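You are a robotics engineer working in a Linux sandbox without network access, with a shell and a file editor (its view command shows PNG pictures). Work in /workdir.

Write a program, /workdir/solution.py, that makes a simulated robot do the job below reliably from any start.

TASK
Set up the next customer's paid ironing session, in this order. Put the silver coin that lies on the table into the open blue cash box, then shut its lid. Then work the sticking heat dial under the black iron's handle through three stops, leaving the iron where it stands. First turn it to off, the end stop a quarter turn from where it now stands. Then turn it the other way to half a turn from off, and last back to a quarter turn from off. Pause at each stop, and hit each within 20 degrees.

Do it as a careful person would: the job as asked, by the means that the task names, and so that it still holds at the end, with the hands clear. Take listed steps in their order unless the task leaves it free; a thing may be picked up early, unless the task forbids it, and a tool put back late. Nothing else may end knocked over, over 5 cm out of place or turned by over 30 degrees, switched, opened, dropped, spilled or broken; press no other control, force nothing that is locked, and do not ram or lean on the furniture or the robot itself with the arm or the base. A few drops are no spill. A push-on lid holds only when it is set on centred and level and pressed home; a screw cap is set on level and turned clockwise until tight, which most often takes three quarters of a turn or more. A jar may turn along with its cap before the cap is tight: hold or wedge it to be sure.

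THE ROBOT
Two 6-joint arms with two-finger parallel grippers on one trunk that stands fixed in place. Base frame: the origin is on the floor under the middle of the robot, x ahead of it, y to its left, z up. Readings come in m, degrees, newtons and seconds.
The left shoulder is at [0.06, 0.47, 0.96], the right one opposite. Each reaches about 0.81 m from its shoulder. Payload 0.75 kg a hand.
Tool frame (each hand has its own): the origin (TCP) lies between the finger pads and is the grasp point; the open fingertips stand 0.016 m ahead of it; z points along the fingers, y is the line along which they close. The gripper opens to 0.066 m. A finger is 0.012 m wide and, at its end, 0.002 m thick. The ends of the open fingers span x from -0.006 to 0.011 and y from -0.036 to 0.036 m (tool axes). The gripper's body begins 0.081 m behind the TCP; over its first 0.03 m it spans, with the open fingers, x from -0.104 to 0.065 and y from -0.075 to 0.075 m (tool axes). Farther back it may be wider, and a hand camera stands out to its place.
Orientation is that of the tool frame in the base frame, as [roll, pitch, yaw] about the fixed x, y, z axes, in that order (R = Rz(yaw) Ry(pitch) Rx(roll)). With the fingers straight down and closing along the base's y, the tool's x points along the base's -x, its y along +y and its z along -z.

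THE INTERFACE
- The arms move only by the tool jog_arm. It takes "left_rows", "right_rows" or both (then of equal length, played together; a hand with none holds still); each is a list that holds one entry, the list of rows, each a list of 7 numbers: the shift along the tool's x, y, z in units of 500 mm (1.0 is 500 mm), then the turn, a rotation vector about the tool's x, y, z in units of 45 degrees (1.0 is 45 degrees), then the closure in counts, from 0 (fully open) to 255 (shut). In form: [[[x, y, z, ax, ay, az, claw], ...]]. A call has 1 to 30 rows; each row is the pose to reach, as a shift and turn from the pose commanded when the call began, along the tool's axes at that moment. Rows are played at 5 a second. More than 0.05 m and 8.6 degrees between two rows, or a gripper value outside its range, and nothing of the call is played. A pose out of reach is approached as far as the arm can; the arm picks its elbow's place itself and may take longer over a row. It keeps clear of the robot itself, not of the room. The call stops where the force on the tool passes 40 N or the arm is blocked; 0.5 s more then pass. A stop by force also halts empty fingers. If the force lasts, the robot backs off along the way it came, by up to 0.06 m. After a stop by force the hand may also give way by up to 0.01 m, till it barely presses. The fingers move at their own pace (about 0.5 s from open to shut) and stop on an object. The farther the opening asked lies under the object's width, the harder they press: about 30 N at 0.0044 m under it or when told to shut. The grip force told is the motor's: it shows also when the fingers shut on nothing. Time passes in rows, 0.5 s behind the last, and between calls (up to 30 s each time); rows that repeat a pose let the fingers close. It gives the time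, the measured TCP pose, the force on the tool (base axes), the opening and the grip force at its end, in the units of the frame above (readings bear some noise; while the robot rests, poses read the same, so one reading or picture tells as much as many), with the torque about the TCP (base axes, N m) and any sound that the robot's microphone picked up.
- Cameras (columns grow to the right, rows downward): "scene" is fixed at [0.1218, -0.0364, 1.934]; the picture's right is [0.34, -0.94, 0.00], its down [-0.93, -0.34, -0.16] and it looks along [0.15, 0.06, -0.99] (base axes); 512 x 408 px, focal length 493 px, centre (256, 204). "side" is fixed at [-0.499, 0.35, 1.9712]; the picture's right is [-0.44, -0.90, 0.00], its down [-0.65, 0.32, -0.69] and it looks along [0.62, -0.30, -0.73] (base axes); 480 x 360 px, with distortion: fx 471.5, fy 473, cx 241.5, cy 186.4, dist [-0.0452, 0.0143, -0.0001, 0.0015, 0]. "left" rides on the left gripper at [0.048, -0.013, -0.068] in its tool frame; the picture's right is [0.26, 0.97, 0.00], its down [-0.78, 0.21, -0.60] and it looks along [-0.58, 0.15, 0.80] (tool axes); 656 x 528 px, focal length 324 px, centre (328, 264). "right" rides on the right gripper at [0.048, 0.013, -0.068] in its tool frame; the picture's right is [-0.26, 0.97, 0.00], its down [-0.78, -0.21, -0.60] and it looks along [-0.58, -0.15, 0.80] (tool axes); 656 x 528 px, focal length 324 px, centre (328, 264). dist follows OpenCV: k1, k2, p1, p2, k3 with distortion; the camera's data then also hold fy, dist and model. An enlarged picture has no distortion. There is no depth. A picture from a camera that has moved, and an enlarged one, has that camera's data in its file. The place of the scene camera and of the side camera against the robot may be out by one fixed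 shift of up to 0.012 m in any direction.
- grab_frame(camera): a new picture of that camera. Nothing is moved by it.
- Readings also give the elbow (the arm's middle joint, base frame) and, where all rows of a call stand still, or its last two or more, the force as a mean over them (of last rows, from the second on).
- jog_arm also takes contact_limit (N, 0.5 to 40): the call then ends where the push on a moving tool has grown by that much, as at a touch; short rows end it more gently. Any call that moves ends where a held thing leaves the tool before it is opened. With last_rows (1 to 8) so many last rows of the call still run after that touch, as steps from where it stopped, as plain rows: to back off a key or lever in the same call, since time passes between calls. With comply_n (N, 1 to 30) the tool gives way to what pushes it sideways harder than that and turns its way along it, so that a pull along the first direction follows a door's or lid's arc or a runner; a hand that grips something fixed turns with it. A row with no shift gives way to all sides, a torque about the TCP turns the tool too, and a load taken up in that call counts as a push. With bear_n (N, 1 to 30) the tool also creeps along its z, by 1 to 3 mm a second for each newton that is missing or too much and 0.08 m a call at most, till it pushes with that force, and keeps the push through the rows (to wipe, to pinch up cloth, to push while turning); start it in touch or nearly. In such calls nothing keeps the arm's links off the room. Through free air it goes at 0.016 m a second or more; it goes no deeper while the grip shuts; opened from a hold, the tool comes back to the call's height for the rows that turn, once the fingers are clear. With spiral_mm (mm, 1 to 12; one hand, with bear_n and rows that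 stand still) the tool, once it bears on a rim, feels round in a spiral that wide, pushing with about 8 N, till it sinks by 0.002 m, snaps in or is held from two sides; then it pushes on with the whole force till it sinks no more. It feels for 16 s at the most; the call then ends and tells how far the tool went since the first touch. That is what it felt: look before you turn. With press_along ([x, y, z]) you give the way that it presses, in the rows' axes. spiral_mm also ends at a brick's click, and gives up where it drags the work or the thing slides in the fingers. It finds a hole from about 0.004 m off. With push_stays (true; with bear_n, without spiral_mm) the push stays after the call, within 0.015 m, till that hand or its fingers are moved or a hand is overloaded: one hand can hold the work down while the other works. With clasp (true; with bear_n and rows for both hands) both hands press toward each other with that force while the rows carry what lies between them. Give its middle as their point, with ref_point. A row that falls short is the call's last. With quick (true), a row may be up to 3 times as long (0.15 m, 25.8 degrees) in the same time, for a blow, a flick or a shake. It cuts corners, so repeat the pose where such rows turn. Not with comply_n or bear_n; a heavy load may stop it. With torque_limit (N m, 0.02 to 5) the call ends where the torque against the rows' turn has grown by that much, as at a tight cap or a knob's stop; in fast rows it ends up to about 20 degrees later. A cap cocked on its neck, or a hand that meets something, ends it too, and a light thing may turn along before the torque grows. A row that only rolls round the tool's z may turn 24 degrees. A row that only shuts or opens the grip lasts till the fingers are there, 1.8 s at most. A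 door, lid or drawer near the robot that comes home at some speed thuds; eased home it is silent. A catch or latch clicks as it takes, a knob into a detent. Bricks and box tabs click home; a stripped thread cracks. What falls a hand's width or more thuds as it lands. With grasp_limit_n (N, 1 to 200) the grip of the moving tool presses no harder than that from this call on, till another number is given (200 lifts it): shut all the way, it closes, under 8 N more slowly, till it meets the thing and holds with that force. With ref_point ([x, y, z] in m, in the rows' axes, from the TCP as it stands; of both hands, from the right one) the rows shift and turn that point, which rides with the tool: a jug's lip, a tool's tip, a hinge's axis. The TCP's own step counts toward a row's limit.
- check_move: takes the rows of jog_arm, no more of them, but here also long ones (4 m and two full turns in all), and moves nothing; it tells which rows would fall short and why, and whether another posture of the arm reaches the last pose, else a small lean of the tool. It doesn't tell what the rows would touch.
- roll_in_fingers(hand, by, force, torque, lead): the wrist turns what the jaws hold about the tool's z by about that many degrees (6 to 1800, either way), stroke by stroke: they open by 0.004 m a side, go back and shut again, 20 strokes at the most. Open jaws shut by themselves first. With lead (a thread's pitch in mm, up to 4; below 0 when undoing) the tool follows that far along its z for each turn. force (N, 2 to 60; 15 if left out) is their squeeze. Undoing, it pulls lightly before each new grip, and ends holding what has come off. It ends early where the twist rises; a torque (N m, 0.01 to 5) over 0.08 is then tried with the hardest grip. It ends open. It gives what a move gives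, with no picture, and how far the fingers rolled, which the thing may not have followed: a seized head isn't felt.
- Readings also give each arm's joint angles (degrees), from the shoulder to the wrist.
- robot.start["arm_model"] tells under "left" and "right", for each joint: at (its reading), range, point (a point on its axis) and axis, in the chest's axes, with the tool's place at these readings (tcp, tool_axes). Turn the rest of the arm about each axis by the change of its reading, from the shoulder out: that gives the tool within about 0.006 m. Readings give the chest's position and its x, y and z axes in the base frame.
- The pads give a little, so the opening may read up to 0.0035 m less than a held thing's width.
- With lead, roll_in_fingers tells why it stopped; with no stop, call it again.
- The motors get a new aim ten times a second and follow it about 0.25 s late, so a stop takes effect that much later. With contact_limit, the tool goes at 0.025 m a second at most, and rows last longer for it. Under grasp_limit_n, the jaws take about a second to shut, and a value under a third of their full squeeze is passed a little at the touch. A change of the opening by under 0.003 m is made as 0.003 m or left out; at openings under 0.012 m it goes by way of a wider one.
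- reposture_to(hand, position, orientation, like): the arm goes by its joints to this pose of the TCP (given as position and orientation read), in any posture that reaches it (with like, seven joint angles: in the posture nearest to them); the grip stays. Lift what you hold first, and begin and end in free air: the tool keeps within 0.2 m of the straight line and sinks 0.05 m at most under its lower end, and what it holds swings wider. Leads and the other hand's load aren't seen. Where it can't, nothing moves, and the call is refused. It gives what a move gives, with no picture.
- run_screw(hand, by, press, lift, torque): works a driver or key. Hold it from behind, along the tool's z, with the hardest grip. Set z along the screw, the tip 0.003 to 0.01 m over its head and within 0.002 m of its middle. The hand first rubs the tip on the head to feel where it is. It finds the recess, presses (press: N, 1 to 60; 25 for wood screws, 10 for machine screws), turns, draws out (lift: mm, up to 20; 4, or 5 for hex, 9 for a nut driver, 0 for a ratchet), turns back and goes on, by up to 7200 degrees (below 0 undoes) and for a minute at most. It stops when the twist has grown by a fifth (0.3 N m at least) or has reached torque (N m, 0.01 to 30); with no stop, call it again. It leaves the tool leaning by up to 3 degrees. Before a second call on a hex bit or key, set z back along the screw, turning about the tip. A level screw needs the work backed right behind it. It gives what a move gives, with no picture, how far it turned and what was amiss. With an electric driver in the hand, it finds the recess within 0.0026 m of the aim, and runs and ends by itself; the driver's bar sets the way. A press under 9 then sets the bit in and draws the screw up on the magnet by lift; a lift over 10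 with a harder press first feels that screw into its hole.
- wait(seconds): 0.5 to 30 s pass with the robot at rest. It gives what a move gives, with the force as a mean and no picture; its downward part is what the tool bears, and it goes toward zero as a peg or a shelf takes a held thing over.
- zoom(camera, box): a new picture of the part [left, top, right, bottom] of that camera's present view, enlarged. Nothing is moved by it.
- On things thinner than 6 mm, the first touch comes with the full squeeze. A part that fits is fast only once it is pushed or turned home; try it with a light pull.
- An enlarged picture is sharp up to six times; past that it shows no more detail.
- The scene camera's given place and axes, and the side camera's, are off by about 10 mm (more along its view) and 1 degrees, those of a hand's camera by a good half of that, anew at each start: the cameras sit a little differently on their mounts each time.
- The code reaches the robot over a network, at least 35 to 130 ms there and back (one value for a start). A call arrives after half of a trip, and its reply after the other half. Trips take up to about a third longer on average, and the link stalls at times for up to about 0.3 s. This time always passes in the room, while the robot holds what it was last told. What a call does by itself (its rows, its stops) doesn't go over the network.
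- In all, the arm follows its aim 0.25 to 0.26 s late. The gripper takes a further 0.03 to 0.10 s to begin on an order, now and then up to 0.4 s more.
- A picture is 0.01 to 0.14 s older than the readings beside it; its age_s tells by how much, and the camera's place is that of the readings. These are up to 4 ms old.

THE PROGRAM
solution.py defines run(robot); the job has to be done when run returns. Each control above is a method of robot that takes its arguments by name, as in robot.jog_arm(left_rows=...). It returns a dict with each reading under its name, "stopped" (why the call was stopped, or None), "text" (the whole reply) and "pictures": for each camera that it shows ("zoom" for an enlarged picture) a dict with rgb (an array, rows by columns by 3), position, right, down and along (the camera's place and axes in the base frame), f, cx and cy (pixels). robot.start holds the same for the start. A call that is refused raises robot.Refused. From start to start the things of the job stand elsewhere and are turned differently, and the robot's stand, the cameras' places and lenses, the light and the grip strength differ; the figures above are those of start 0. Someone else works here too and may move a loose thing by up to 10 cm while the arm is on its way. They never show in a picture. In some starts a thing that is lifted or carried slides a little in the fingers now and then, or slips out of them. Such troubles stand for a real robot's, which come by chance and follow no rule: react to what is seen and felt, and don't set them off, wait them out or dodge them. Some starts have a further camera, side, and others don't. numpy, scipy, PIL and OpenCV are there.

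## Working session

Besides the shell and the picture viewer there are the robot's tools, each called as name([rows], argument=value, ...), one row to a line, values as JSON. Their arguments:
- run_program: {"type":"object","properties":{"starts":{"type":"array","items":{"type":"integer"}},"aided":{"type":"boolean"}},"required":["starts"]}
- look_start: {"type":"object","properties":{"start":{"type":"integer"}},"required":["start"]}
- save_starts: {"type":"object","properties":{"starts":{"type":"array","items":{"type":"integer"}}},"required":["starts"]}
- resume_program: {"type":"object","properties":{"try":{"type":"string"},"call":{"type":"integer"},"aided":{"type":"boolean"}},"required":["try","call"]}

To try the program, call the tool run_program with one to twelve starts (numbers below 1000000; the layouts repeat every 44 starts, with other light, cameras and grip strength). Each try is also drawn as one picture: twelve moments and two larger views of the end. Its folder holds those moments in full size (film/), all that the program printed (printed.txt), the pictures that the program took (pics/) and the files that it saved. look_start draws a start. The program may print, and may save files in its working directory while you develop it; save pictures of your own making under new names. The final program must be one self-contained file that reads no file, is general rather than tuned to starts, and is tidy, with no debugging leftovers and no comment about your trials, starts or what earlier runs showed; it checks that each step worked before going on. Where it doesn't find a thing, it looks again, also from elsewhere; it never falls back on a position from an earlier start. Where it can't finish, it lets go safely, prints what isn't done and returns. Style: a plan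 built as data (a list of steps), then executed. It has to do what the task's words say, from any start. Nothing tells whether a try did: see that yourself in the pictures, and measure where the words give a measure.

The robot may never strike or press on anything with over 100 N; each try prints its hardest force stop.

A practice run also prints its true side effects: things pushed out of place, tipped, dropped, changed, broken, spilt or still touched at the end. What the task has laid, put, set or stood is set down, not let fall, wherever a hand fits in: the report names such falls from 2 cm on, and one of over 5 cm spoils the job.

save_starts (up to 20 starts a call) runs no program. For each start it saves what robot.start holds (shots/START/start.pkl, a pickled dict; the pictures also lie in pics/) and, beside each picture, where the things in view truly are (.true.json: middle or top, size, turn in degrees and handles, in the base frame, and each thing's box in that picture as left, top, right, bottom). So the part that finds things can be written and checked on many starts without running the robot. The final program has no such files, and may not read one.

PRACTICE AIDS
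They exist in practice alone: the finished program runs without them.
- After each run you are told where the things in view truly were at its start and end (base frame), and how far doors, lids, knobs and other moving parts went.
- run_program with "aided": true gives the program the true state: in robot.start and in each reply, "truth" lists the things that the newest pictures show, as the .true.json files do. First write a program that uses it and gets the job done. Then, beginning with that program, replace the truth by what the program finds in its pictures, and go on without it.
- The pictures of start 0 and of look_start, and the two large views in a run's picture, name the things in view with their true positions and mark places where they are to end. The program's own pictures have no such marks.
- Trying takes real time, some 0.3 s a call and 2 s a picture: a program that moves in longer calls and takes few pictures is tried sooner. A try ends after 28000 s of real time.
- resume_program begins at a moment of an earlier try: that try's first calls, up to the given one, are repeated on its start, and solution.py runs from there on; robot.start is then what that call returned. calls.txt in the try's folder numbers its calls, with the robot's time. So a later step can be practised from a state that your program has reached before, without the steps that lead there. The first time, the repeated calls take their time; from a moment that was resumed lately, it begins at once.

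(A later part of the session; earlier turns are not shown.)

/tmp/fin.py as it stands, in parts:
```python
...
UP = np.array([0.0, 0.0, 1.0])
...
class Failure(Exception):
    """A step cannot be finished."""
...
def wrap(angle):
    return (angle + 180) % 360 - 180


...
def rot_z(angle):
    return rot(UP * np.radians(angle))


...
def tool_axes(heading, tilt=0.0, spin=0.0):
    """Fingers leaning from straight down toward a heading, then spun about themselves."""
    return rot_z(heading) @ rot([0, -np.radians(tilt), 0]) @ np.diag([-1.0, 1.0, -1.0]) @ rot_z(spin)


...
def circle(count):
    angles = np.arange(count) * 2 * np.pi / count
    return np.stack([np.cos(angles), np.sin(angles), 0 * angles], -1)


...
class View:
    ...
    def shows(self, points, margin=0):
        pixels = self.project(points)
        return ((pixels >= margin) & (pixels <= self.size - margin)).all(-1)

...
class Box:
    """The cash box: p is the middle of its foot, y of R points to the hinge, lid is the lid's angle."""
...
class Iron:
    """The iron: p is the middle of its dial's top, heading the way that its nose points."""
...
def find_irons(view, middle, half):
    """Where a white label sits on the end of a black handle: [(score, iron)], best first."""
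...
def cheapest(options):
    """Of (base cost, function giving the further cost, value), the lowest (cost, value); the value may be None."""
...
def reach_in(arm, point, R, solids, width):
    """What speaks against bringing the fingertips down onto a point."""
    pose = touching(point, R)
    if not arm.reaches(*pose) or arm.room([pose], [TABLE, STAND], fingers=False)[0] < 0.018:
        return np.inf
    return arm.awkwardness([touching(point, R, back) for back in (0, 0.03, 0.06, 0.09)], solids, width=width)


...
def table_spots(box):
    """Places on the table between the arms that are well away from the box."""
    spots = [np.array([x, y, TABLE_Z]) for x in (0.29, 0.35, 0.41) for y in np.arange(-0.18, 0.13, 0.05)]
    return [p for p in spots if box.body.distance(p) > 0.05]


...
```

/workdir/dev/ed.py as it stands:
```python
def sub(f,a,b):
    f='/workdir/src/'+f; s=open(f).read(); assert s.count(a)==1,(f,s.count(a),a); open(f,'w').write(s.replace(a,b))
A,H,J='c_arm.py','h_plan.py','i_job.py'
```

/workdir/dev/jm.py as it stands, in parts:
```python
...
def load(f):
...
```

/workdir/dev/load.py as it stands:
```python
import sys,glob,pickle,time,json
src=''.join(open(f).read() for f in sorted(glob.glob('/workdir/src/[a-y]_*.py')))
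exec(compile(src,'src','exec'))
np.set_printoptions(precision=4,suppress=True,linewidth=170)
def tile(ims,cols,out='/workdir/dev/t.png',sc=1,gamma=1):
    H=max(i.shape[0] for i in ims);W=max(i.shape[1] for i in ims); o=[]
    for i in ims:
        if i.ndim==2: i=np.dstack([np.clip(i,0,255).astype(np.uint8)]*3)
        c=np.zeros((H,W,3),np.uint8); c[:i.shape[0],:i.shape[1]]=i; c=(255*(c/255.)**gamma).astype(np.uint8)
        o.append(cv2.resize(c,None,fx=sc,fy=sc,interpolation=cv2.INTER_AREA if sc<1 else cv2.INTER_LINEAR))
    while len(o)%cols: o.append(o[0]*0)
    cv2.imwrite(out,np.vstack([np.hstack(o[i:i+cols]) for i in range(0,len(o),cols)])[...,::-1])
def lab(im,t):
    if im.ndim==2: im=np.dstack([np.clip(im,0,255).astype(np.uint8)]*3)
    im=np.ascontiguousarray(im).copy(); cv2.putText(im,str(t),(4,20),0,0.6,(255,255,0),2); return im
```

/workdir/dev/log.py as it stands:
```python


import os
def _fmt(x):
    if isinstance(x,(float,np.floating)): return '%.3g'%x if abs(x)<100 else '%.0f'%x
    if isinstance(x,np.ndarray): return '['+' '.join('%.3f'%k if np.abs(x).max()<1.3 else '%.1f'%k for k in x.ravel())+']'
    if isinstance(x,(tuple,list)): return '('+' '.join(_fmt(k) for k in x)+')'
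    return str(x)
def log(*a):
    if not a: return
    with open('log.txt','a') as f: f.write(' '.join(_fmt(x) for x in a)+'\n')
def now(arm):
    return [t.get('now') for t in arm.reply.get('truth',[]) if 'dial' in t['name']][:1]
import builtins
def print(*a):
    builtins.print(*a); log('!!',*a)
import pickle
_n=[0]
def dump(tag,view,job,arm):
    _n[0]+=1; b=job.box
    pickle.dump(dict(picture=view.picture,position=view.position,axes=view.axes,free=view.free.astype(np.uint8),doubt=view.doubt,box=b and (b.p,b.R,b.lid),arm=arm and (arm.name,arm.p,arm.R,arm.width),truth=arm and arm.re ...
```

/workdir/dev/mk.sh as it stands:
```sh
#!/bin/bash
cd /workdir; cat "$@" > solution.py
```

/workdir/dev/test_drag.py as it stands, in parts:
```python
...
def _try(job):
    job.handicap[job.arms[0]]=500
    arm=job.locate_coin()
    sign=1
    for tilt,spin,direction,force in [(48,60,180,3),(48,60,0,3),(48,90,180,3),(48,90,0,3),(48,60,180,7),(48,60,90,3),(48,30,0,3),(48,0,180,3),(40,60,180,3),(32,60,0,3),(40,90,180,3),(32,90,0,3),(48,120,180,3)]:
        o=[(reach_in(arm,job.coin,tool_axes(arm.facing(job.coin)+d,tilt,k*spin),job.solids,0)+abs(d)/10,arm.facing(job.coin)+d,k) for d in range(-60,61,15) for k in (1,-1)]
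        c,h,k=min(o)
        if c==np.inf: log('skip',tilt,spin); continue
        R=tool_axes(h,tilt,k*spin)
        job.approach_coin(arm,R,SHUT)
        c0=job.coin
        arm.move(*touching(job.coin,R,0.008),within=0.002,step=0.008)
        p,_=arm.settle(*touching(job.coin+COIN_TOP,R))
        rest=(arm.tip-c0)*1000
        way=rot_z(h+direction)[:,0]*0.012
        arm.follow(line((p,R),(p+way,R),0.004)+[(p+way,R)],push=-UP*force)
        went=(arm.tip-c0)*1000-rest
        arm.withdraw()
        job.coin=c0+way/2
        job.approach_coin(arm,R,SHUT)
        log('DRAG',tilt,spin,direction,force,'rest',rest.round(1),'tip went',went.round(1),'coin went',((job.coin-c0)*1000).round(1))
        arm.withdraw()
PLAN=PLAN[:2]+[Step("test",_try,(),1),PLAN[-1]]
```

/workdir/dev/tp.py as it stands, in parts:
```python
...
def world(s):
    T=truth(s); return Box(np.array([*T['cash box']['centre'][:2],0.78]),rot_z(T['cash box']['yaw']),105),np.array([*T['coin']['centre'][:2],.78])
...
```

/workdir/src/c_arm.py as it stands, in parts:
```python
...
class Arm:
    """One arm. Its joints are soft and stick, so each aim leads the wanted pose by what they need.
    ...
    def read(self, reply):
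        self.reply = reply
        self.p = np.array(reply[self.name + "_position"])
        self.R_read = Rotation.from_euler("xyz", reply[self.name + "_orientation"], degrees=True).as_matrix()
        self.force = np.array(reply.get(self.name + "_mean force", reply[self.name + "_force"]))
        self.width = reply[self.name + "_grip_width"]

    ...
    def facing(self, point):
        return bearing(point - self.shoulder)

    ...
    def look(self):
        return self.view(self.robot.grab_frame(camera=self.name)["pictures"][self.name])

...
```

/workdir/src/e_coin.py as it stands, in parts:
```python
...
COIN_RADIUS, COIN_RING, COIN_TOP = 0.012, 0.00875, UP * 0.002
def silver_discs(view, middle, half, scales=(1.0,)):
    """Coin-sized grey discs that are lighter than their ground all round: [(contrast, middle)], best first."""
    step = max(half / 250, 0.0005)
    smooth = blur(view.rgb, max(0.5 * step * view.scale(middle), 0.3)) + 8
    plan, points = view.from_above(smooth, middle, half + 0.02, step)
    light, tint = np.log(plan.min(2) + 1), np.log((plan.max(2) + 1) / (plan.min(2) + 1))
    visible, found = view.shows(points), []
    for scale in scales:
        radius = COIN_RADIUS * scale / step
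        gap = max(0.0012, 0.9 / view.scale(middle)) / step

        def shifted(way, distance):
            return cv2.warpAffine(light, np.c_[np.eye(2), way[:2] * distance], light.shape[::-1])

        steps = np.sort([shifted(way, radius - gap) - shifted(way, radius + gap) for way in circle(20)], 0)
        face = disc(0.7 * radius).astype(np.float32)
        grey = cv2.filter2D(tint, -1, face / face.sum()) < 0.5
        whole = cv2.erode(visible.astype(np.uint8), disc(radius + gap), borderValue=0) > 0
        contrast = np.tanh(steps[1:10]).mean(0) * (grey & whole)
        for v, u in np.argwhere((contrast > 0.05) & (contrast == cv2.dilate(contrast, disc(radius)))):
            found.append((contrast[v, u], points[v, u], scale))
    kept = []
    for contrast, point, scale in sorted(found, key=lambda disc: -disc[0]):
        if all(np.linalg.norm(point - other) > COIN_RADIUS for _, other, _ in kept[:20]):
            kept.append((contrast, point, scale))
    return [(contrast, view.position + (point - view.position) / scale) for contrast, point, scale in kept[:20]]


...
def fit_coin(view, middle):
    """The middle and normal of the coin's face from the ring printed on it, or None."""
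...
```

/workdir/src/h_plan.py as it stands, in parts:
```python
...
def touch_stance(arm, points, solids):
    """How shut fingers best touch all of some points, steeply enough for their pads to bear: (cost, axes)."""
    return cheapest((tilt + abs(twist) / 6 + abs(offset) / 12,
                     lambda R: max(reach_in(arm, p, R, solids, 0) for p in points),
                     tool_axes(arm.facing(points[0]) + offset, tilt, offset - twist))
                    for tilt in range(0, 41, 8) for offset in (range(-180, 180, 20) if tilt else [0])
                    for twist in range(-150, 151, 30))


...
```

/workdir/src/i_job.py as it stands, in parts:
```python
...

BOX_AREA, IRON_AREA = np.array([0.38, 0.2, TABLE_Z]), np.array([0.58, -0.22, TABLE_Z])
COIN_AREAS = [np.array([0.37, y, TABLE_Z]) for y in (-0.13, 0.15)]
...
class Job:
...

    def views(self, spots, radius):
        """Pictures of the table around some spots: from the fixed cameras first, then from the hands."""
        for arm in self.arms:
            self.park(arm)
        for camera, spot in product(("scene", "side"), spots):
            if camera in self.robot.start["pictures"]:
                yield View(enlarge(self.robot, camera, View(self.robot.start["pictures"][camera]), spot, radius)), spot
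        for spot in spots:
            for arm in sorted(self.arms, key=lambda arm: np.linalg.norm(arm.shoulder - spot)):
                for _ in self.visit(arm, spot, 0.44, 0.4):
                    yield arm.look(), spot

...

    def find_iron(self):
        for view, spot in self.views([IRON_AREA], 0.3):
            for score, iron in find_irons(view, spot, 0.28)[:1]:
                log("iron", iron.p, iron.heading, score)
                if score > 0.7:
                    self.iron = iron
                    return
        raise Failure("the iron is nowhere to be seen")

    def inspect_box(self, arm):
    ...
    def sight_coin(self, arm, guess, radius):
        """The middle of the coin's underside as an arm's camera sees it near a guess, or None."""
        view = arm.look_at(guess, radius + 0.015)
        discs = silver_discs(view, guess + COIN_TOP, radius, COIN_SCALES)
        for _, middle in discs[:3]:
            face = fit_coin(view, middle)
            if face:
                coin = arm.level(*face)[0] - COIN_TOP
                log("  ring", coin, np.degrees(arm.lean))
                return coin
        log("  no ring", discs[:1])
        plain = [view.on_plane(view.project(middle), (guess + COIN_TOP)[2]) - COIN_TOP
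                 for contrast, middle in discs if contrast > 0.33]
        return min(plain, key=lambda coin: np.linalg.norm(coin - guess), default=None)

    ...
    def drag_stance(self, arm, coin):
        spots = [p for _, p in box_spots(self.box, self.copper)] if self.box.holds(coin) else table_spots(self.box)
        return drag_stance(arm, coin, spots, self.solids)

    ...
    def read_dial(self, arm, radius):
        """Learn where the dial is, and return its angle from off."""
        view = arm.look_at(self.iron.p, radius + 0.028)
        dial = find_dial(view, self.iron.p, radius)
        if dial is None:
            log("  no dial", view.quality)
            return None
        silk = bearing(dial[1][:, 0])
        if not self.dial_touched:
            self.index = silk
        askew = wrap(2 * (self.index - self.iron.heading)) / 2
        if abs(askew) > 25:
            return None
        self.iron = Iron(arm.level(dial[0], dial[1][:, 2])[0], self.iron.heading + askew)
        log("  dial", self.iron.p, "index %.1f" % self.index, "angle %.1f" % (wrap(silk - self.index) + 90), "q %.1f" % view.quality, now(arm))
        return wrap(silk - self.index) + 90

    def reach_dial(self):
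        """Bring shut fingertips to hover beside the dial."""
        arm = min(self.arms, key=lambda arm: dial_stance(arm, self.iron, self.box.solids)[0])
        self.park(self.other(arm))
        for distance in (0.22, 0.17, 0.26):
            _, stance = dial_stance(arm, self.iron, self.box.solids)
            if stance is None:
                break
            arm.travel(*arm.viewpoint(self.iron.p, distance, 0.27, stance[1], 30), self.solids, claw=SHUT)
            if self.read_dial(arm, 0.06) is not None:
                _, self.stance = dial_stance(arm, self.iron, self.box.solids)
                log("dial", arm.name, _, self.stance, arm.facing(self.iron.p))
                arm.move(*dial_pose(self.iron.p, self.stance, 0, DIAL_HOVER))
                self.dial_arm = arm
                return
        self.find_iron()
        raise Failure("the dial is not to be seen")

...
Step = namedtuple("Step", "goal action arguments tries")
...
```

```bash
cd /workdir/dev && cat > e27.py <<'EOF'
from tp import *
from multiprocessing import Pool
def ts(fine):
    def f(arm, points, solids):
        return cheapest((tilt + abs(twist) / 6 + abs(offset) / 12,
                     lambda R: max(reach_in(arm, p, R, solids, 0) for p in points),
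                     tool_axes(arm.facing(points[0]) + offset, tilt, offset - twist))
                    for tilt in range(0, 41, 8) for offset in (range(-180, 180, 10 if fine else 20) if tilt else [0])
                    for twist in range(-150, 151, 15 if fine else 30))
    return f
import load
def one(k):
    rng=np.random.default_rng(k); box,C=world(35); a=arms[1]; a.lean=np.radians(rng.normal(0,2,3))*[1,1,0]
    d=rng.normal(0,0.007,3)*[1,1,0]; box=Box(box.p+d+rng.normal(0,0.004,3)*[1,1,0],rot_z(rng.normal(0,1.5))@box.R,105); C=C+d+[0,0,rng.normal(0,0.005)]
    S=box.solids+Iron(np.array([0.62,-0.166,0.836]),96).solids; o=[]
    for fine,span in ((0,0),(1,0),(0,1),(1,1)):
        Arm.span=property((lambda s:0.596-s.hand*s.lean[1]) if span else (lambda s:min(0.59,0.598-s.hand*s.lean[1])))
        load.touch_stance=ts(fine); t=time.time(); o.append(drag_stance(a,C,table_spots(box),S)[0])
    return np.round(o),np.degrees(a.lean[1]).round(1),round(time.time()-t,1)
if __name__=='__main__':
    with Pool(2) as p:
        for o in p.map(one,range(20)): print(*o)
EOF
time python3 e27.py
```

```text
[ inf 105. 104. 100.] -0.3 2.2
[ inf 104.  inf 104.] 1.6 1.8
[144.  99.  88.  88.] -1.0 2.3
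[126. 105. 109.  86.] -5.1 2.9
[110. 109. 144. 105.] -0.3 2.2
[ inf 127. 121. 110.] -2.6 2.1
[131. 114. 132. 126.] 3.6 1.5
[135.  94. 134.  93.] 0.6 2.3
[110.  94. 105.  89.] -2.7 3.0
[151. 105. 150. 103.] 0.5 1.6
[141. 105. 137.  99.] -1.5 2.3
[ inf 112.  inf 113.] 2.7 1.9
[inf inf inf inf] 2.1 2.2
[143. 142. 132.  99.] -6.2 2.6
[90. 90. 88. 83.] -2.0 2.9
[122. 100.  94.  87.] -1.9 2.3
[inf inf inf inf] 1.3 2.4
[116. 108. 115. 107.] 0.7 2.4
[115. 112. 110.  87.] -2.3 2.0
[ inf 124.  inf 124.] 2.0 1.7
real	0m59.703s
user	1m49.209s
sys	0m0.075s
```

```bash
cd /workdir/dev && sed -e 's/for tilt in range(0, 41, 8) for offset in (range(-180, 180, 10 if fine else 20) if tilt else \[0\])/for tilt in ((0,12,24,32,40,44) if fine else (0,12,24,32,40)) for offset in (range(-180, 180, 10) if tilt else [0])/' -e 's/15 if fine else 30/15/' -e 's/range(20)/[12,16,11,19,*range(20,44)]/' e27.py > e28.py && time python3 e28.py | sort -t' ' -k1 | grep inf; cd ..; cat > /tmp/e.py <<'EOF'
s=open('/workdir/dev/test_drag.py').read()
i=s.index('[(48,60,180,3)'); j=s.index(']:',i)
s=s[:i]+'[(44,75,180,3),(44,105,180,3),(44,60,180,3),(44,90,180,3),(44,30,180,3),(44,0,180,3),(44,120,180,3),(44,150,180,3),(44,75,90,3),(44,75,0,3),(46,75,180,3)'+s[j:]
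s=s.replace('PLAN[:2]','PLAN[:4]')
open('/workdir/dev/test_drag.py','w').write(s)
EOF
python3 /tmp/e.py; dev/mk.sh src/[a-i]_*.py dev/log.py dev/test_drag.py
```

```text
[ inf 131.  inf 131.] 2.1 1.6
[ inf 133.  inf 133.] 1.3 1.7
[126. 114.  inf 124.] 3.0 1.7
real	2m7.490s
user	3m38.932s
sys	0m0.109s
```

run_program(starts=[6], aided=true)

```text
start 6: the program ran to its end; ended at 53 s after 22 calls; force stops 0; side effects: none; picture: runs/057_start6/film.png
truly, at the start (base frame, m): coin middle [0.455, -0.124, 0.781], turned -100.0 degrees; cash box middle [0.44, 0.16, 0.806], turned 29.0 degrees; cash box lid middle [0.377, 0.273, 0.914], turned to 105.0 degrees (shut 0.0, open 105.0); iron's heat dial middle [0.644, -0.172, 0.832], turned to 90.0 degrees (shut 0.0, open 270.0); coin middle [0.387, 0.136, 0.785], turned 38.0 degrees
truly, at the end (base frame, m): coin middle [0.404, -0.043, 0.781], turned -103.0 degrees; cash box middle [0.44, 0.16, 0.806], turned 29.0 degrees; cash box lid middle [0.377, 0.273, 0.914], turned to 105.0 degrees (shut 0.0, open 105.0); iron's heat dial middle [0.644, -0.172, 0.832], turned to 90.0 degrees (shut 0.0, open 270.0)
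truly, parts that move: cash box lid turns from 0 (shut) to 105 (open) degrees: 105 at the start, 105 to 105 on the way, 105 at the end; iron's heat dial turns from 0 (shut) to 270 (open) degrees: 90 at the start, 90 to 90 on the way, 90 at the end
Trying to test: the coin is not where it was.
Not done: test; take the hands clear.
```

```bash
cd /workdir && grep "DRAG\|skip\|!!" $(ls -d runs/*_start6 | tail -1)/log.txt
```

```text
!! Trying to test: the coin is not where it was.
!! Not done: test; take the hands clear.
```

```bash
cd /workdir && sed -i 's/Step("test",_try,(),1)/Step("test",_try,(),2)/' dev/test_drag.py && dev/mk.sh src/[a-i]_*.py dev/log.py dev/test_drag.py
```

```text
(no output)
```

run_program(starts=[6], aided=true)

```text
start 6: the program ran to its end; ended at 252 s after 179 calls; force stops 0; side effects: none; picture: runs/058_start6/film.png
truly, at the start (base frame, m): coin middle [0.455, -0.124, 0.781], turned -100.0 degrees; cash box middle [0.44, 0.16, 0.806], turned 29.0 degrees; cash box lid middle [0.377, 0.273, 0.914], turned to 105.0 degrees (shut 0.0, open 105.0); iron's heat dial middle [0.644, -0.172, 0.832], turned to 90.0 degrees (shut 0.0, open 270.0); coin middle [0.387, 0.136, 0.785], turned 38.0 degrees
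truly, at the end (base frame, m): coin middle [0.403, -0.13, 0.781], turned -101.0 degrees; cash box middle [0.44, 0.16, 0.806], turned 29.0 degrees; cash box lid middle [0.377, 0.273, 0.914], turned to 105.0 degrees (shut 0.0, open 105.0); iron's heat dial middle [0.644, -0.172, 0.832], turned to 90.0 degrees (shut 0.0, open 270.0)
truly, parts that move: cash box lid turns from 0 (shut) to 105 (open) degrees: 105 at the start, 105 to 105 on the way, 105 at the end; iron's heat dial turns from 0 (shut) to 270 (open) degrees: 90 at the start, 90 to 90 on the way, 90 at the end
Done.
```

```bash
cd /workdir && grep "DRAG\|skip\|!!" $(ls -d runs/*_start6 | tail -1)/log.txt
```

```text
DRAG 44 75 180 3 rest [0.6 0.7 3.3] tip went [-11.8 -3.9 0.2] coin went [-10.7 -2.9 0.2]
DRAG 44 105 180 3 rest [0.2 1.0 3.3] tip went [-10.6 -3.0 0.2] coin went [-10.3 -2.6 0.2]
DRAG 44 60 180 3 rest [1.1 -0.9 3.3] tip went [-10.7 -3.5 0.3] coin went [-9.8 -3.2 -0.1]
DRAG 44 90 180 3 rest [1.4 0.6 2.8] tip went [-10.8 -4.4 0.0] coin went [-10.6 -4.4 -0.1]
DRAG 44 30 180 3 rest [0.6 1.0 2.8] tip went [-10.1 -3.6 0.1] coin went [-9.3 -2.3 0.1]
skip 44 0
DRAG 44 120 180 3 rest [1.0 1.5 3.8] tip went [-11.6 -2.3 -0.0] coin went [-11.5 -1.4 0.5]
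skip 44 150
DRAG 44 75 90 3 rest [1.1 1.0 3.2] tip went [-0.6 6.2 0.1] coin went [0.9 7.2 -0.1]
DRAG 44 75 0 3 rest [0.7 1.5 3.3] tip went [9.2 3.6 0.2] coin went [9.0 3.7 0.1]
DRAG 46 75 180 3 rest [0.1 0.2 3.5] tip went [-14.5 -1.1 -1.9] coin went [-0.100 -0.100 0.200]
!! Done.
```

```bash
cd /workdir && cat > /tmp/e.py <<'EOF'
import sys; sys.path.insert(0,'/workdir/dev')
from ed import *
sub(H,'''    return cheapest((tilt + abs(twist) / 6 + abs(offset) / 12,
''','''    return cheapest((tilt + 20 * max(tilt - 40, 0) + abs(twist) / 6 + abs(offset) / 12,
''')
sub(H,'''                    for tilt in range(0, 41, 8) for offset in (range(-180, 180, 20) if tilt else [0])
                    for twist in range(-150, 151, 30))
''','''                    for tilt in (0, 12, 24, 32, 40, 43) for offset in (range(-180, 180, 10) if tilt else [0])
                    for twist in range(-150, 151, 15))
''')
sub(J,'''    def views(self, spots, radius):
''','''    def views(self, spots, radius, fixed=FIXED_CAMERAS):
''')
sub(J,'product(("scene", "side"), spots)','product(fixed, spots)')
sub(J,'''BOX_AREA, IRON_AREA =''','''FIXED_CAMERAS = ("scene", "side")
BOX_AREA, IRON_AREA =''')
sub(J,'''    def find_iron(self):
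        for view, spot in self.views([IRON_AREA], 0.3):
            for score, iron in find_irons(view, spot, 0.28)[:1]:
                log("iron", iron.p, iron.heading, score)
                if score > 0.7:
                    self.iron = iron
                    return
        raise Failure("the iron is nowhere to be seen")
''','''    def find_iron(self, fixed=FIXED_CAMERAS):
        """Look until the iron is seen beyond doubt; failing that, go by the best of the sightings."""
        best = 0.7, None
        for view, spot in self.views([IRON_AREA], 0.3, fixed):
            best = max([best, *find_irons(view, spot, 0.28)], key=lambda sighting: sighting[0])
            log("iron", view.position, [(s, i.p, i.heading) for s, i in find_irons(view, spot, 0.28)[:1]])
            if best[0] > 0.9:
                break
        if best[1] is None:
            raise Failure("the iron is nowhere to be seen")
        self.iron = best[1]
''')
sub(J,'''        """Learn where the dial is, and return its angle from off."""
''','''        """Learn where the dial is. Returns its angle from off, or None if it takes another look."""
''')
sub(J,'''        if abs(askew) > 25:
            return None
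        self.iron = Iron(''','''        self.iron = Iron(''')
sub(J,'''        return wrap(silk - self.index) + 90
''','''        return wrap(silk - self.index) + 90 if abs(askew) < 20 else None
''')
sub(J,'''        self.find_iron()
        raise Failure("the dial is not to be seen")''','''        self.find_iron(fixed=())
        raise Failure("the dial is not to be seen")''')
EOF
python3 /tmp/e.py; cat > dev/test_iron.py <<'EOF'

def _all(job):
    for view,spot in job.views([IRON_AREA],0.3,()):
        log("hand iron", view.position, [(s, i.p, i.heading) for s, i in find_irons(view, spot, 0.28)[:2]])
    job.find_iron(())
    job.reach_dial()
PLAN=PLAN[:4]+[Step("test",_all,(),2),PLAN[-1]]
EOF
dev/mk.sh src/[a-i]_*.py dev/log.py dev/test_iron.py
```

```text
(no output)
```

run_program(starts=[1002,41,20,10], aided=true)

```text
start 1002: the program ran to its end; ended at 76 s after 28 calls; force stops 0; side effects: none; picture: runs/059_start1002/film.png
truly, at the start (base frame, m): coin middle [0.418, -0.183, 0.781], turned -174.0 degrees; cash box middle [0.412, 0.159, 0.806], turned 83.0 degrees; cash box lid middle [0.283, 0.174, 0.914], turned to 105.0 degrees (shut 0.0, open 105.0); iron's heat dial middle [0.571, -0.268, 0.832], turned to 90.0 degrees (shut 0.0, open 270.0); coin middle [0.4, 0.103, 0.785], turned 93.0 degrees
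truly, at the end (base frame, m): coin middle [0.418, -0.183, 0.781], turned -174.0 degrees; cash box middle [0.412, 0.159, 0.806], turned 83.0 degrees; cash box lid middle [0.283, 0.174, 0.914], turned to 105.0 degrees (shut 0.0, open 105.0); iron's heat dial middle [0.571, -0.268, 0.832], turned to 90.0 degrees (shut 0.0, open 270.0)
truly, parts that move: cash box lid turns from 0 (shut) to 105 (open) degrees: 105 at the start, 105 to 105 on the way, 105 at the end; iron's heat dial turns from 0 (shut) to 270 (open) degrees: 90 at the start, 90 to 90 on the way, 90 at the end
Done.

start 41: the program ran to its end; ended at 164 s after 58 calls; force stops 0; side effects: none; picture: runs/059_start41/film.png
truly, at the start (base frame, m): coin middle [0.32, -0.159, 0.781], turned -114.0 degrees; cash box middle [0.324, 0.213, 0.806], turned -64.0 degrees; cash box lid middle [0.441, 0.27, 0.914], turned to 105.0 degrees (shut 0.0, open 105.0); iron's heat dial middle [0.57, -0.203, 0.832], turned to 90.0 degrees (shut 0.0, open 270.0); coin middle [0.304, 0.267, 0.785], turned -55.0 degrees; iron middle [0.574, -0.218, 0.834], turned -76.0 degrees
truly, at the end (base frame, m): coin middle [0.32, -0.159, 0.781], turned -114.0 degrees; cash box middle [0.324, 0.213, 0.806], turned -64.0 degrees; cash box lid middle [0.441, 0.27, 0.914], turned to 105.0 degrees (shut 0.0, open 105.0); iron's heat dial middle [0.57, -0.203, 0.832], turned to 90.0 degrees (shut 0.0, open 270.0)
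truly, parts that move: cash box lid turns from 0 (shut) to 105 (open) degrees: 105 at the start, 105 to 105 on the way, 105 at the end; iron's heat dial turns from 0 (shut) to 270 (open) degrees: 90 at the start, 90 to 90 on the way, 90 at the end
Trying to test: the dial is not to be seen.
Done.

start 20: the program ran to its end; ended at 74 s after 28 calls; force stops 0; side effects: none; picture: runs/059_start20/film.png
truly, at the start (base frame, m): coin middle [0.339, 0.023, 0.781], turned 87.0 degrees; cash box middle [0.373, 0.28, 0.806], turned 121.0 degrees; cash box lid middle [0.261, 0.214, 0.914], turned to 105.0 degrees (shut 0.0, open 105.0); iron's heat dial middle [0.633, -0.291, 0.832], turned to 90.0 degrees (shut 0.0, open 270.0); coin middle [0.398, 0.228, 0.785], turned 130.0 degrees
truly, at the end (base frame, m): coin middle [0.339, 0.023, 0.781], turned 87.0 degrees; cash box middle [0.373, 0.28, 0.806], turned 121.0 degrees; cash box lid middle [0.261, 0.214, 0.914], turned to 105.0 degrees (shut 0.0, open 105.0); iron's heat dial middle [0.633, -0.291, 0.832], turned to 90.0 degrees (shut 0.0, open 270.0)
truly, parts that move: cash box lid turns from 0 (shut) to 105 (open) degrees: 105 at the start, 105 to 105 on the way, 105 at the end; iron's heat dial turns from 0 (shut) to 270 (open) degrees: 90 at the start, 90 to 90 on the way, 90 at the end
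Done.

start 10: the program ran to its end; ended at 77 s after 28 calls; force stops 0; side effects: none; picture: runs/059_start10/film.png
truly, at the start (base frame, m): coin middle [0.447, -0.04, 0.781], turned 39.0 degrees; cash box middle [0.333, 0.156, 0.806], turned -56.0 degrees; cash box lid middle [0.441, 0.228, 0.914], turned to 105.0 degrees (shut 0.0, open 105.0); iron's heat dial middle [0.589, -0.285, 0.832], turned to 90.0 degrees (shut 0.0, open 270.0); coin middle [0.305, 0.207, 0.785], turned -47.0 degrees
truly, at the end (base frame, m): coin middle [0.447, -0.04, 0.781], turned 39.0 degrees; cash box middle [0.333, 0.156, 0.806], turned -56.0 degrees; cash box lid middle [0.441, 0.228, 0.914], turned to 105.0 degrees (shut 0.0, open 105.0); iron's heat dial middle [0.589, -0.285, 0.832], turned to 90.0 degrees (shut 0.0, open 270.0)
truly, parts that move: cash box lid turns from 0 (shut) to 105 (open) degrees: 105 at the start, 105 to 105 on the way, 105 at the end; iron's heat dial turns from 0 (shut) to 270 (open) degrees: 90 at the start, 90 to 90 on the way, 90 at the end
Done.
```

```bash
cd /workdir && for d in $(ls -d runs/* | tail -4); do echo $d; grep -v mount $d/log.txt | cut -c1-170; done
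```

```text
runs/059_start10
box [0.338 0.176 0.780] -55.4 105 81.7
iron [0.2 -0.3 1.8] ((1.49 [0.595 -0.272 0.836] 112))
hand iron [0.435 -0.289 1.183] ((1.36 [0.594 -0.288 0.836] 116) (1.35 [0.595 -0.288 0.836] 116))
hand iron [0.287 -0.199 1.106] ((1.38 [0.605 -0.280 0.836] 116) (1.34 [0.607 -0.281 0.836] 116))
hand iron [0.373 0.055 1.041] ((0.936 [0.578 -0.271 0.836] 112) (0.791 [0.529 -0.171 0.836] 100))
hand iron [0.223 -0.071 0.987] ((0.941 [0.609 -0.270 0.836] 176) (0.821 [0.609 -0.233 0.836] 148))
iron [0.434 -0.288 1.185] ((1.41 [0.594 -0.289 0.836] 116))
  dial [0.586 -0.280 0.834] index 116.3 angle 90.0 q 2.2 (90)
dial right 15 (26.3 41.3) 19.9
!! Done.
runs/059_start1002
box [0.396 0.146 0.780] 84 105 74.6
iron [0.3 -0.2 1.8] ((0.716 [0.533 -0.264 0.836] 296))
iron [0.1 1.0 1.7] ((0.955 [0.552 -0.259 0.836] 268))
hand iron [0.438 -0.289 1.183] ((1.33 [0.562 -0.275 0.836] 272) (0.695 [0.526 -0.333 0.836] 88))
hand iron [0.285 -0.199 1.110] ((0.724 [0.535 -0.275 0.836] 108) (0.715 [0.468 -0.281 0.836] 88))
hand iron [0.374 0.055 1.041] ((0.879 [0.563 -0.242 0.836] 140) (0.694 [0.565 -0.310 0.836] 116))
hand iron [0.532 0.164 0.989] ((1.21 [0.568 -0.233 0.836] 268) (0.918 [0.569 -0.084 0.836] 100))
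iron [0.439 -0.292 1.179] ((1.31 [0.562 -0.275 0.836] 272))
  dial [0.575 -0.276 0.831] index -92.2 angle 90.0 q 1.9 (90)
dial right 0 (358 358) 20.6
!! Done.
runs/059_start20
box [0.391 0.281 0.780] 121 105 79
iron [0.3 0.2 1.9] ((1.18 [0.647 -0.284 0.836] 116))
hand iron [0.435 -0.291 1.180] ((1.14 [0.633 -0.277 0.836] 120) (1.12 [0.634 -0.277 0.836] 120))
hand iron [0.287 -0.199 1.110] ((1.16 [0.624 -0.278 0.836] 116) (1.15 [0.623 -0.278 0.836] 116))
hand iron [0.373 0.057 1.035] ((0.704 [0.677 -0.547 0.836] 100) (0.679 [0.550 -0.175 0.836] 308))
hand iron [0.223 -0.069 0.992] ((0.88 [0.506 -0.204 0.836] 312) (0.52 [0.529 -0.188 0.836] 352))
iron [0.437 -0.286 1.185] ((1.08 [0.634 -0.280 0.836] 120))
  dial [0.634 -0.291 0.837] index 118.1 angle 90.0 q 2.3 (90)
dial right 5 (28.1 33.1) 17.4
!! Done.
runs/059_start41
box [0.339 0.227 0.780] -63.8 105 65.3
iron [-0.1 -0.5 1.4] ((0.303 [0.717 -0.088 0.836] 184))
iron [-0.3 0.5 1.9] ((1.61 [0.563 -0.196 0.836] 284))
hand iron [0.439 -0.290 1.182] ((0.991 [0.560 -0.196 0.836] 296) (0.712 [0.480 -0.414 0.836] 72))
hand iron [0.282 -0.199 1.108] ((0.723 [0.585 -0.296 0.836] 96) (0.716 [0.513 -0.227 0.836] 140))
hand iron [0.375 0.057 1.041] ((0.91 [0.560 -0.186 0.836] 288) (0.786 [0.531 -0.159 0.836] 124))
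hand iron [0.226 -0.069 0.991] ((0.892 [0.500 -0.163 0.836] 300) (0.824 [0.493 -0.197 0.836] 132))
iron [0.436 -0.289 1.184] ((0.922 [0.596 -0.296 0.836] 104))
  no dial 1
  no dial 1
  no dial 1
iron [0.436 -0.286 1.183] ((0.907 [0.593 -0.298 0.836] 100))
!! Trying to test: the dial is not to be seen.
hand iron [0.437 -0.291 1.183] ((0.98 [0.561 -0.198 0.836] 296) (0.939 [0.560 -0.198 0.836] 296))
hand iron [0.286 -0.200 1.108] ((0.756 [0.585 -0.296 0.836] 96) (0.743 [0.513 -0.228 0.836] 140))
hand iron [0.373 0.055 1.044] ((0.961 [0.560 -0.186 0.836] 288) (0.771 [0.530 -0.157 0.836] 124))
hand iron [0.221 -0.071 0.986] ((0.925 [0.490 -0.192 0.836] 136) (0.834 [0.492 -0.161 0.836] 304))
iron [0.436 -0.289 1.183] ((0.894 [0.596 -0.295 0.836] 104))
iron [0.285 -0.198 1.109] ((0.751 [0.513 -0.226 0.836] 140))
iron [0.370 0.053 1.041] ((0.931 [0.559 -0.186 0.836] 288))
  dial [0.570 -0.202 0.835] index -75.8 angle 90.0 q 1.7 (90)
dial right 5 (374 369) 27.7
!! Done.
```

```bash
cd /workdir && sed -i 's/if best\[0\] > 0.9:/if best[0] > 1.05:/' src/i_job.py && dev/mk.sh src/[a-i]_*.py dev/log.py
```

```text
(no output)
```

run_program(starts=[1003,1002,123,167], aided=true)

```text
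start 1003: the program ran to its end; ended at 523 s after 117 calls; force stops 0; side effects: none; picture: runs/060_start1003/film.png
truly, at the start (base frame, m): coin middle [0.474, 0.088, 0.781], turned -171.0 degrees; cash box middle [0.338, 0.23, 0.806], turned -105.0 degrees; cash box lid middle [0.464, 0.197, 0.914], turned to 105.0 degrees (shut 0.0, open 105.0); iron's heat dial middle [0.628, -0.166, 0.832], turned to 90.0 degrees (shut 0.0, open 270.0); coin middle [0.358, 0.284, 0.785], turned -96.0 degrees
truly, at the end (base frame, m): coin middle [0.474, 0.088, 0.781], turned -171.0 degrees; cash box middle [0.338, 0.23, 0.806], turned -105.0 degrees; cash box lid middle [0.464, 0.197, 0.914], turned to 105.0 degrees (shut 0.0, open 105.0); iron's heat dial middle [0.628, -0.166, 0.832], turned to 90.0 degrees (shut 0.0, open 270.0)
truly, parts that move: cash box lid turns from 0 (shut) to 105 (open) degrees: 105 at the start, 105 to 105 on the way, 105 at the end; iron's heat dial turns from 0 (shut) to 270 (open) degrees: 90 at the start, 90 to 90 on the way, 90 at the end
Trying to put the coin into the cash box: the coin is not where it was.
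Trying to put the coin into the cash box: the coin is not where it was.
Trying to put the coin into the cash box: the coin is not where it was.
Trying to put the coin into the cash box: no hand fits in at the coin.
Trying to put the coin into the cash box: the coin is not where it was.
Trying to put the coin into the cash box: no hand fits in at the coin.
Trying to put the coin into the cash box: the coin is not where it was.
Trying to put the coin into the cash box: no hand fits in at the coin.
Trying to put the coin into the cash box: the coin is not where it was.
Trying to put the coin into the cash box: no hand fits in at the coin.
Not done: put the coin into the cash box; shut the lid; turn the dial to off; turn the dial to half a turn from off; turn the dial back to a quarter turn from off; take the hands clear.

start 1002: the program ran to its end; ended at 392 s after 227 calls; force stops 0; side effects: none; picture: runs/060_start1002/film.png
truly, at the start (base frame, m): coin middle [0.418, -0.183, 0.781], turned -174.0 degrees; cash box middle [0.412, 0.159, 0.806], turned 83.0 degrees; cash box lid middle [0.283, 0.174, 0.914], turned to 105.0 degrees (shut 0.0, open 105.0); iron's heat dial middle [0.571, -0.268, 0.832], turned to 90.0 degrees (shut 0.0, open 270.0); coin middle [0.4, 0.103, 0.785], turned 93.0 degrees
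truly, at the end (base frame, m): coin middle [0.409, 0.13, 0.785], turned 145.0 degrees; cash box middle [0.412, 0.159, 0.806], turned 83.0 degrees; cash box lid middle [0.414, 0.159, 0.856], turned to -0.0 degrees (shut 0.0, open 105.0); iron's heat dial middle [0.571, -0.268, 0.832], turned to 92.4 degrees (shut 0.0, open 270.0)
truly, parts that move: cash box lid turns from 0 (shut) to 105 (open) degrees: 105 at the start, -0 to 105 on the way, -0 at the end; iron's heat dial turns from 0 (shut) to 270 (open) degrees: 90 at the start, -0 to 179.6 on the way, 92.4 at the end
Trying to put the coin into the cash box: the left arm was stopped: stopped in row 15 (left hand): the held thing left the tool; the commanded pose is now the measured one.
Done.

start 123: the program ran to its end; ended at 373 s after 204 calls; force stops 0; side effects: none; picture: runs/060_start123/film.png
truly, at the start (base frame, m): coin middle [0.474, 0.088, 0.781], turned -170.0 degrees; cash box middle [0.338, 0.23, 0.806], turned -105.0 degrees; cash box lid middle [0.464, 0.197, 0.914], turned to 105.0 degrees (shut 0.0, open 105.0); iron's heat dial middle [0.628, -0.166, 0.832], turned to 90.0 degrees (shut 0.0, open 270.0); coin middle [0.358, 0.284, 0.785], turned -96.0 degrees
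truly, at the end (base frame, m): coin middle [0.32, 0.207, 0.785], turned -154.0 degrees; cash box middle [0.338, 0.23, 0.806], turned -105.0 degrees; cash box lid middle [0.336, 0.231, 0.856], turned to -0.0 degrees (shut 0.0, open 105.0); iron's heat dial middle [0.628, -0.166, 0.832], turned to 91.6 degrees (shut 0.0, open 270.0)
truly, parts that move: cash box lid turns from 0 (shut) to 105 (open) degrees: 105 at the start, -0 to 105 on the way, -0 at the end; iron's heat dial turns from 0 (shut) to 270 (open) degrees: 90 at the start, -0 to 182.4 on the way, 91.6 at the end
Done.

start 167: the program ran to its end; ended at 344 s after 189 calls; force stops 0; side effects: none; picture: runs/060_start167/film.png
truly, at the start (base frame, m): coin middle [0.474, 0.088, 0.781], turned -170.0 degrees; cash box middle [0.338, 0.23, 0.806], turned -105.0 degrees; cash box lid middle [0.464, 0.197, 0.914], turned to 105.0 degrees (shut 0.0, open 105.0); iron's heat dial middle [0.628, -0.166, 0.832], turned to 90.0 degrees (shut 0.0, open 270.0); coin middle [0.358, 0.284, 0.785], turned -96.0 degrees
truly, at the end (base frame, m): coin middle [0.321, 0.208, 0.785], turned -154.0 degrees; cash box middle [0.338, 0.23, 0.806], turned -105.0 degrees; cash box lid middle [0.336, 0.231, 0.856], turned to -0.0 degrees (shut 0.0, open 105.0); iron's heat dial middle [0.628, -0.166, 0.832], turned to 88.6 degrees (shut 0.0, open 270.0)
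truly, parts that move: cash box lid turns from 0 (shut) to 105 (open) degrees: 105 at the start, -0 to 105 on the way, -0 at the end; iron's heat dial turns from 0 (shut) to 270 (open) degrees: 90 at the start, -0 to 180.6 on the way, 88.6 at the end
Done.
```

```bash
cd /workdir; grep -v "mount\|cost\|box \[" runs/060_start1003/log.txt | head -36 | cut -c1-150; python3 - <<'EOF'
from PIL import Image
import glob
fs=sorted(glob.glob('/workdir/runs/060_start1003/pics/*zoom.png')); print([f[-12:-9] for f in fs])
fs=fs[2:14]
ims=[Image.open(f).resize((400,322)) for f in fs]
W=Image.new('RGB',(400*4,322*((len(ims)+3)//4)))
for i,m in enumerate(ims): W.paste(m,(400*(i%4),322*(i//4)))
W.save('/workdir/dev/t.png')
EOF
```

```text
iron [0.1 -0.0 1.8] ((1.06 [0.616 -0.171 0.836] 96))
candidate 0.228 [0.462 0.084 0.782]
inspect right (-105 105) (58 58 58)
  ring [0.472 0.094 0.778] [-3.0 -1.3 0.0]
pinch right inf None [0.098 0.170 -0.029]
drag right [-0.027 -0.075 0.000] [0.074 0.638 -0.766]
  ring [0.468 0.093 0.774] [-3.6 0.3 0.0]
  no ring ()
!! Trying to put the coin into the cash box: the coin is not where it was.
inspect right (-105 105) (62 62 62)
  ring [0.469 0.096 0.781] [-2.3 -0.8 0.0]
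pinch right inf None [0.097 0.167 -0.025]
drag right [-0.025 -0.076 -0.000] [0.071 0.639 -0.766]
  ring [0.468 0.092 0.774] [-3.5 0.3 0.0]
  no ring ()
!! Trying to put the coin into the cash box: the coin is not where it was.
inspect right (-106 105) (64 64 64)
  ring [0.468 0.098 0.779] [-2.8 -1.0 0.0]
pinch right inf None [0.094 0.168 -0.027]
drag right [-0.025 -0.076 0.000] [0.070 0.639 -0.766]
  ring [0.468 0.092 0.773] [-3.4 0.1 0.0]
  no ring ()
!! Trying to put the coin into the cash box: the coin is not where it was.
inspect left (-106 105) (71 70 70)
candidate 0.238 [0.462 0.084 0.782]
inspect left (-107 105) (69 69 69)
  ring [0.468 0.069 0.784] [1.7 -0.5 0.0]
pinch left inf None [0.113 0.177 -0.023]
!! Trying to put the coin into the cash box: no hand fits in at the coin.
inspect right (-105 105) (58 58 58)
  ring [0.471 0.094 0.780] [-3.3 -1.2 0.0]
pinch right inf None [0.100 0.167 -0.027]
drag right [-0.026 -0.075 0.000] [0.073 0.639 -0.766]
  ring [0.468 0.093 0.774] [-3.4 0.3 0.0]
  no ring ()
!! Trying to put the coin into the cash box: the coin is not where it was.
['011', '012', '014', '019', '024', '027', '034', '039', '043', '050', '056', '060', '070', '071', '076', '082', '087', '090', '099', '105', '109', '112', '120', '126', '129', '132', '141']
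```

View /workdir/dev/t.png

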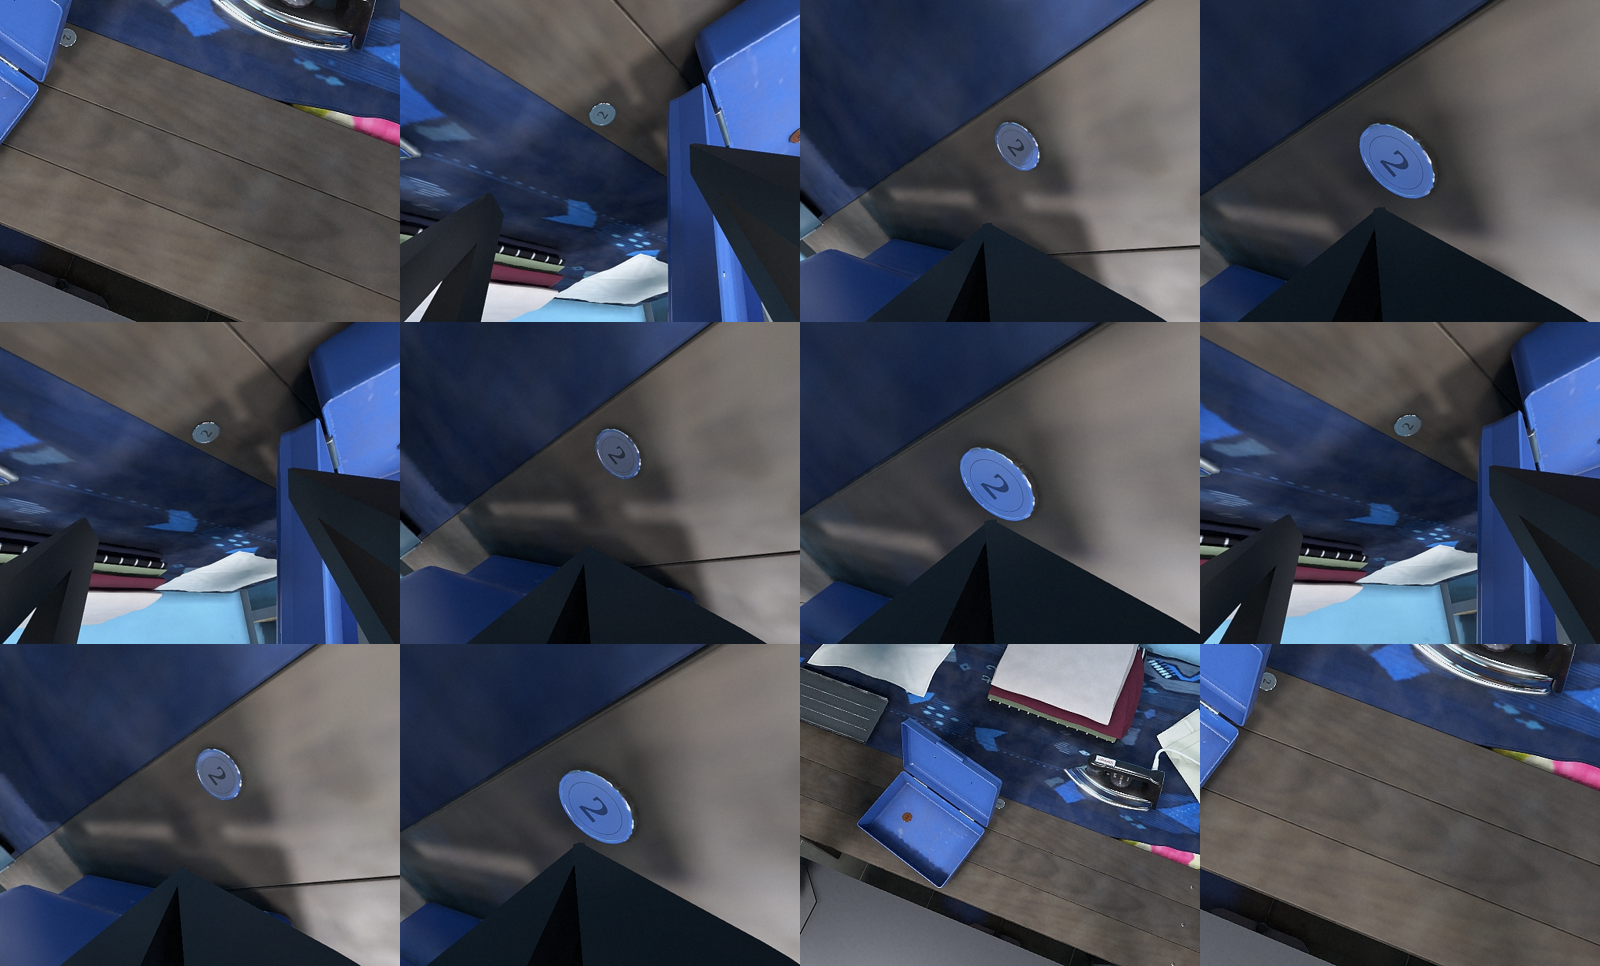

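```bash
cd /workdir/dev && cat coinset.py | head -30; cat > /tmp/e.py <<'EOF'
import sys; sys.path.insert(0,'/workdir/dev')
from ed import *
E='e_coin.py'
sub(E,'''    """Coin-sized grey discs that are lighter than their ground all round: [(contrast, middle)], best first."""
''','''    """Coin-sized discs that are lighter than their ground all round: [(contrast, middle)], best first.

    Copper ones are left out. Blue ones count for less: they may be silver that mirrors the box.
    """
''')
sub(E,'''    light, tint = np.log(plan.min(2) + 1), np.log((plan.max(2) + 1) / (plan.min(2) + 1))
    visible, found = view.shows(points), []
''','''    logs = np.log(plan + 1)
    light, visible, found = logs.min(2), view.shows(points), []
''')
sub(E,'''        grey = cv2.filter2D(tint, -1, face / face.sum()) < 0.5
''','''        red, _, blue = np.moveaxis(cv2.filter2D(logs - light[..., None], -1, face / face.sum()), -1, 0)
''')
sub(E,'* (grey & whole)','* (whole & (red < 0.5))')
sub(E,'''            found.append((contrast[v, u], points[v, u], scale))
''','''            found.append((contrast[v, u] * (1 if blue[v, u] < 0.5 else 0.3), points[v, u], scale))
''')
sub(J,'''        for _, middle in discs[:3]:
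            face = fit_coin(view, middle)
''','''        around = guess + COIN_TOP + np.vstack([0 * UP, circle(6) * 0.004])  # for a coin that mirrors something dark
        for middle in [middle for _, middle in discs[:3]] + list(around):
            face = fit_coin(view, middle)
''')
EOF
python3 /tmp/e.py
```

```text
from load import *
import os
def loadview(f):
    j=json.load(open(f[:-4]+'.json')); j['rgb']=cv2.imread(f)[...,::-1].copy(); return View(j)
if __name__=='__main__':
  out=[]
  for r in sorted(glob.glob('/workdir/runs/029_*')+glob.glob('/workdir/runs/026_*')):
    n=0
    for f in sorted(glob.glob(r+'/pics/*_zoom.png')):
        v=loadview(f)
        if v.position[2]>1.2 or v.position[0]>0.47 : continue
        c=v.on_plane(v.size/2,0.782)
        if not 0<(c-v.position)@v.axes[:,2]<0.35: continue
        d=silver_discs(v,c,0.05,COIN_SCALES)
        if not d or d[0][0]<0.2: continue
        face=fit_coin(v,d[0][1])
        out.append((f,d[0][0],d[0][1],v.scale(d[0][1]),v.share)); n+=1
        if n>=9: break
    print(r[-11:],' '.join('%.2f/%d/%.2f'%(o[1],o[3]/1000,o[4]) for o in out[len(out)-n:]))
  pickle.dump(out,open('/workdir/dev/coinset.pkl','wb'))
```

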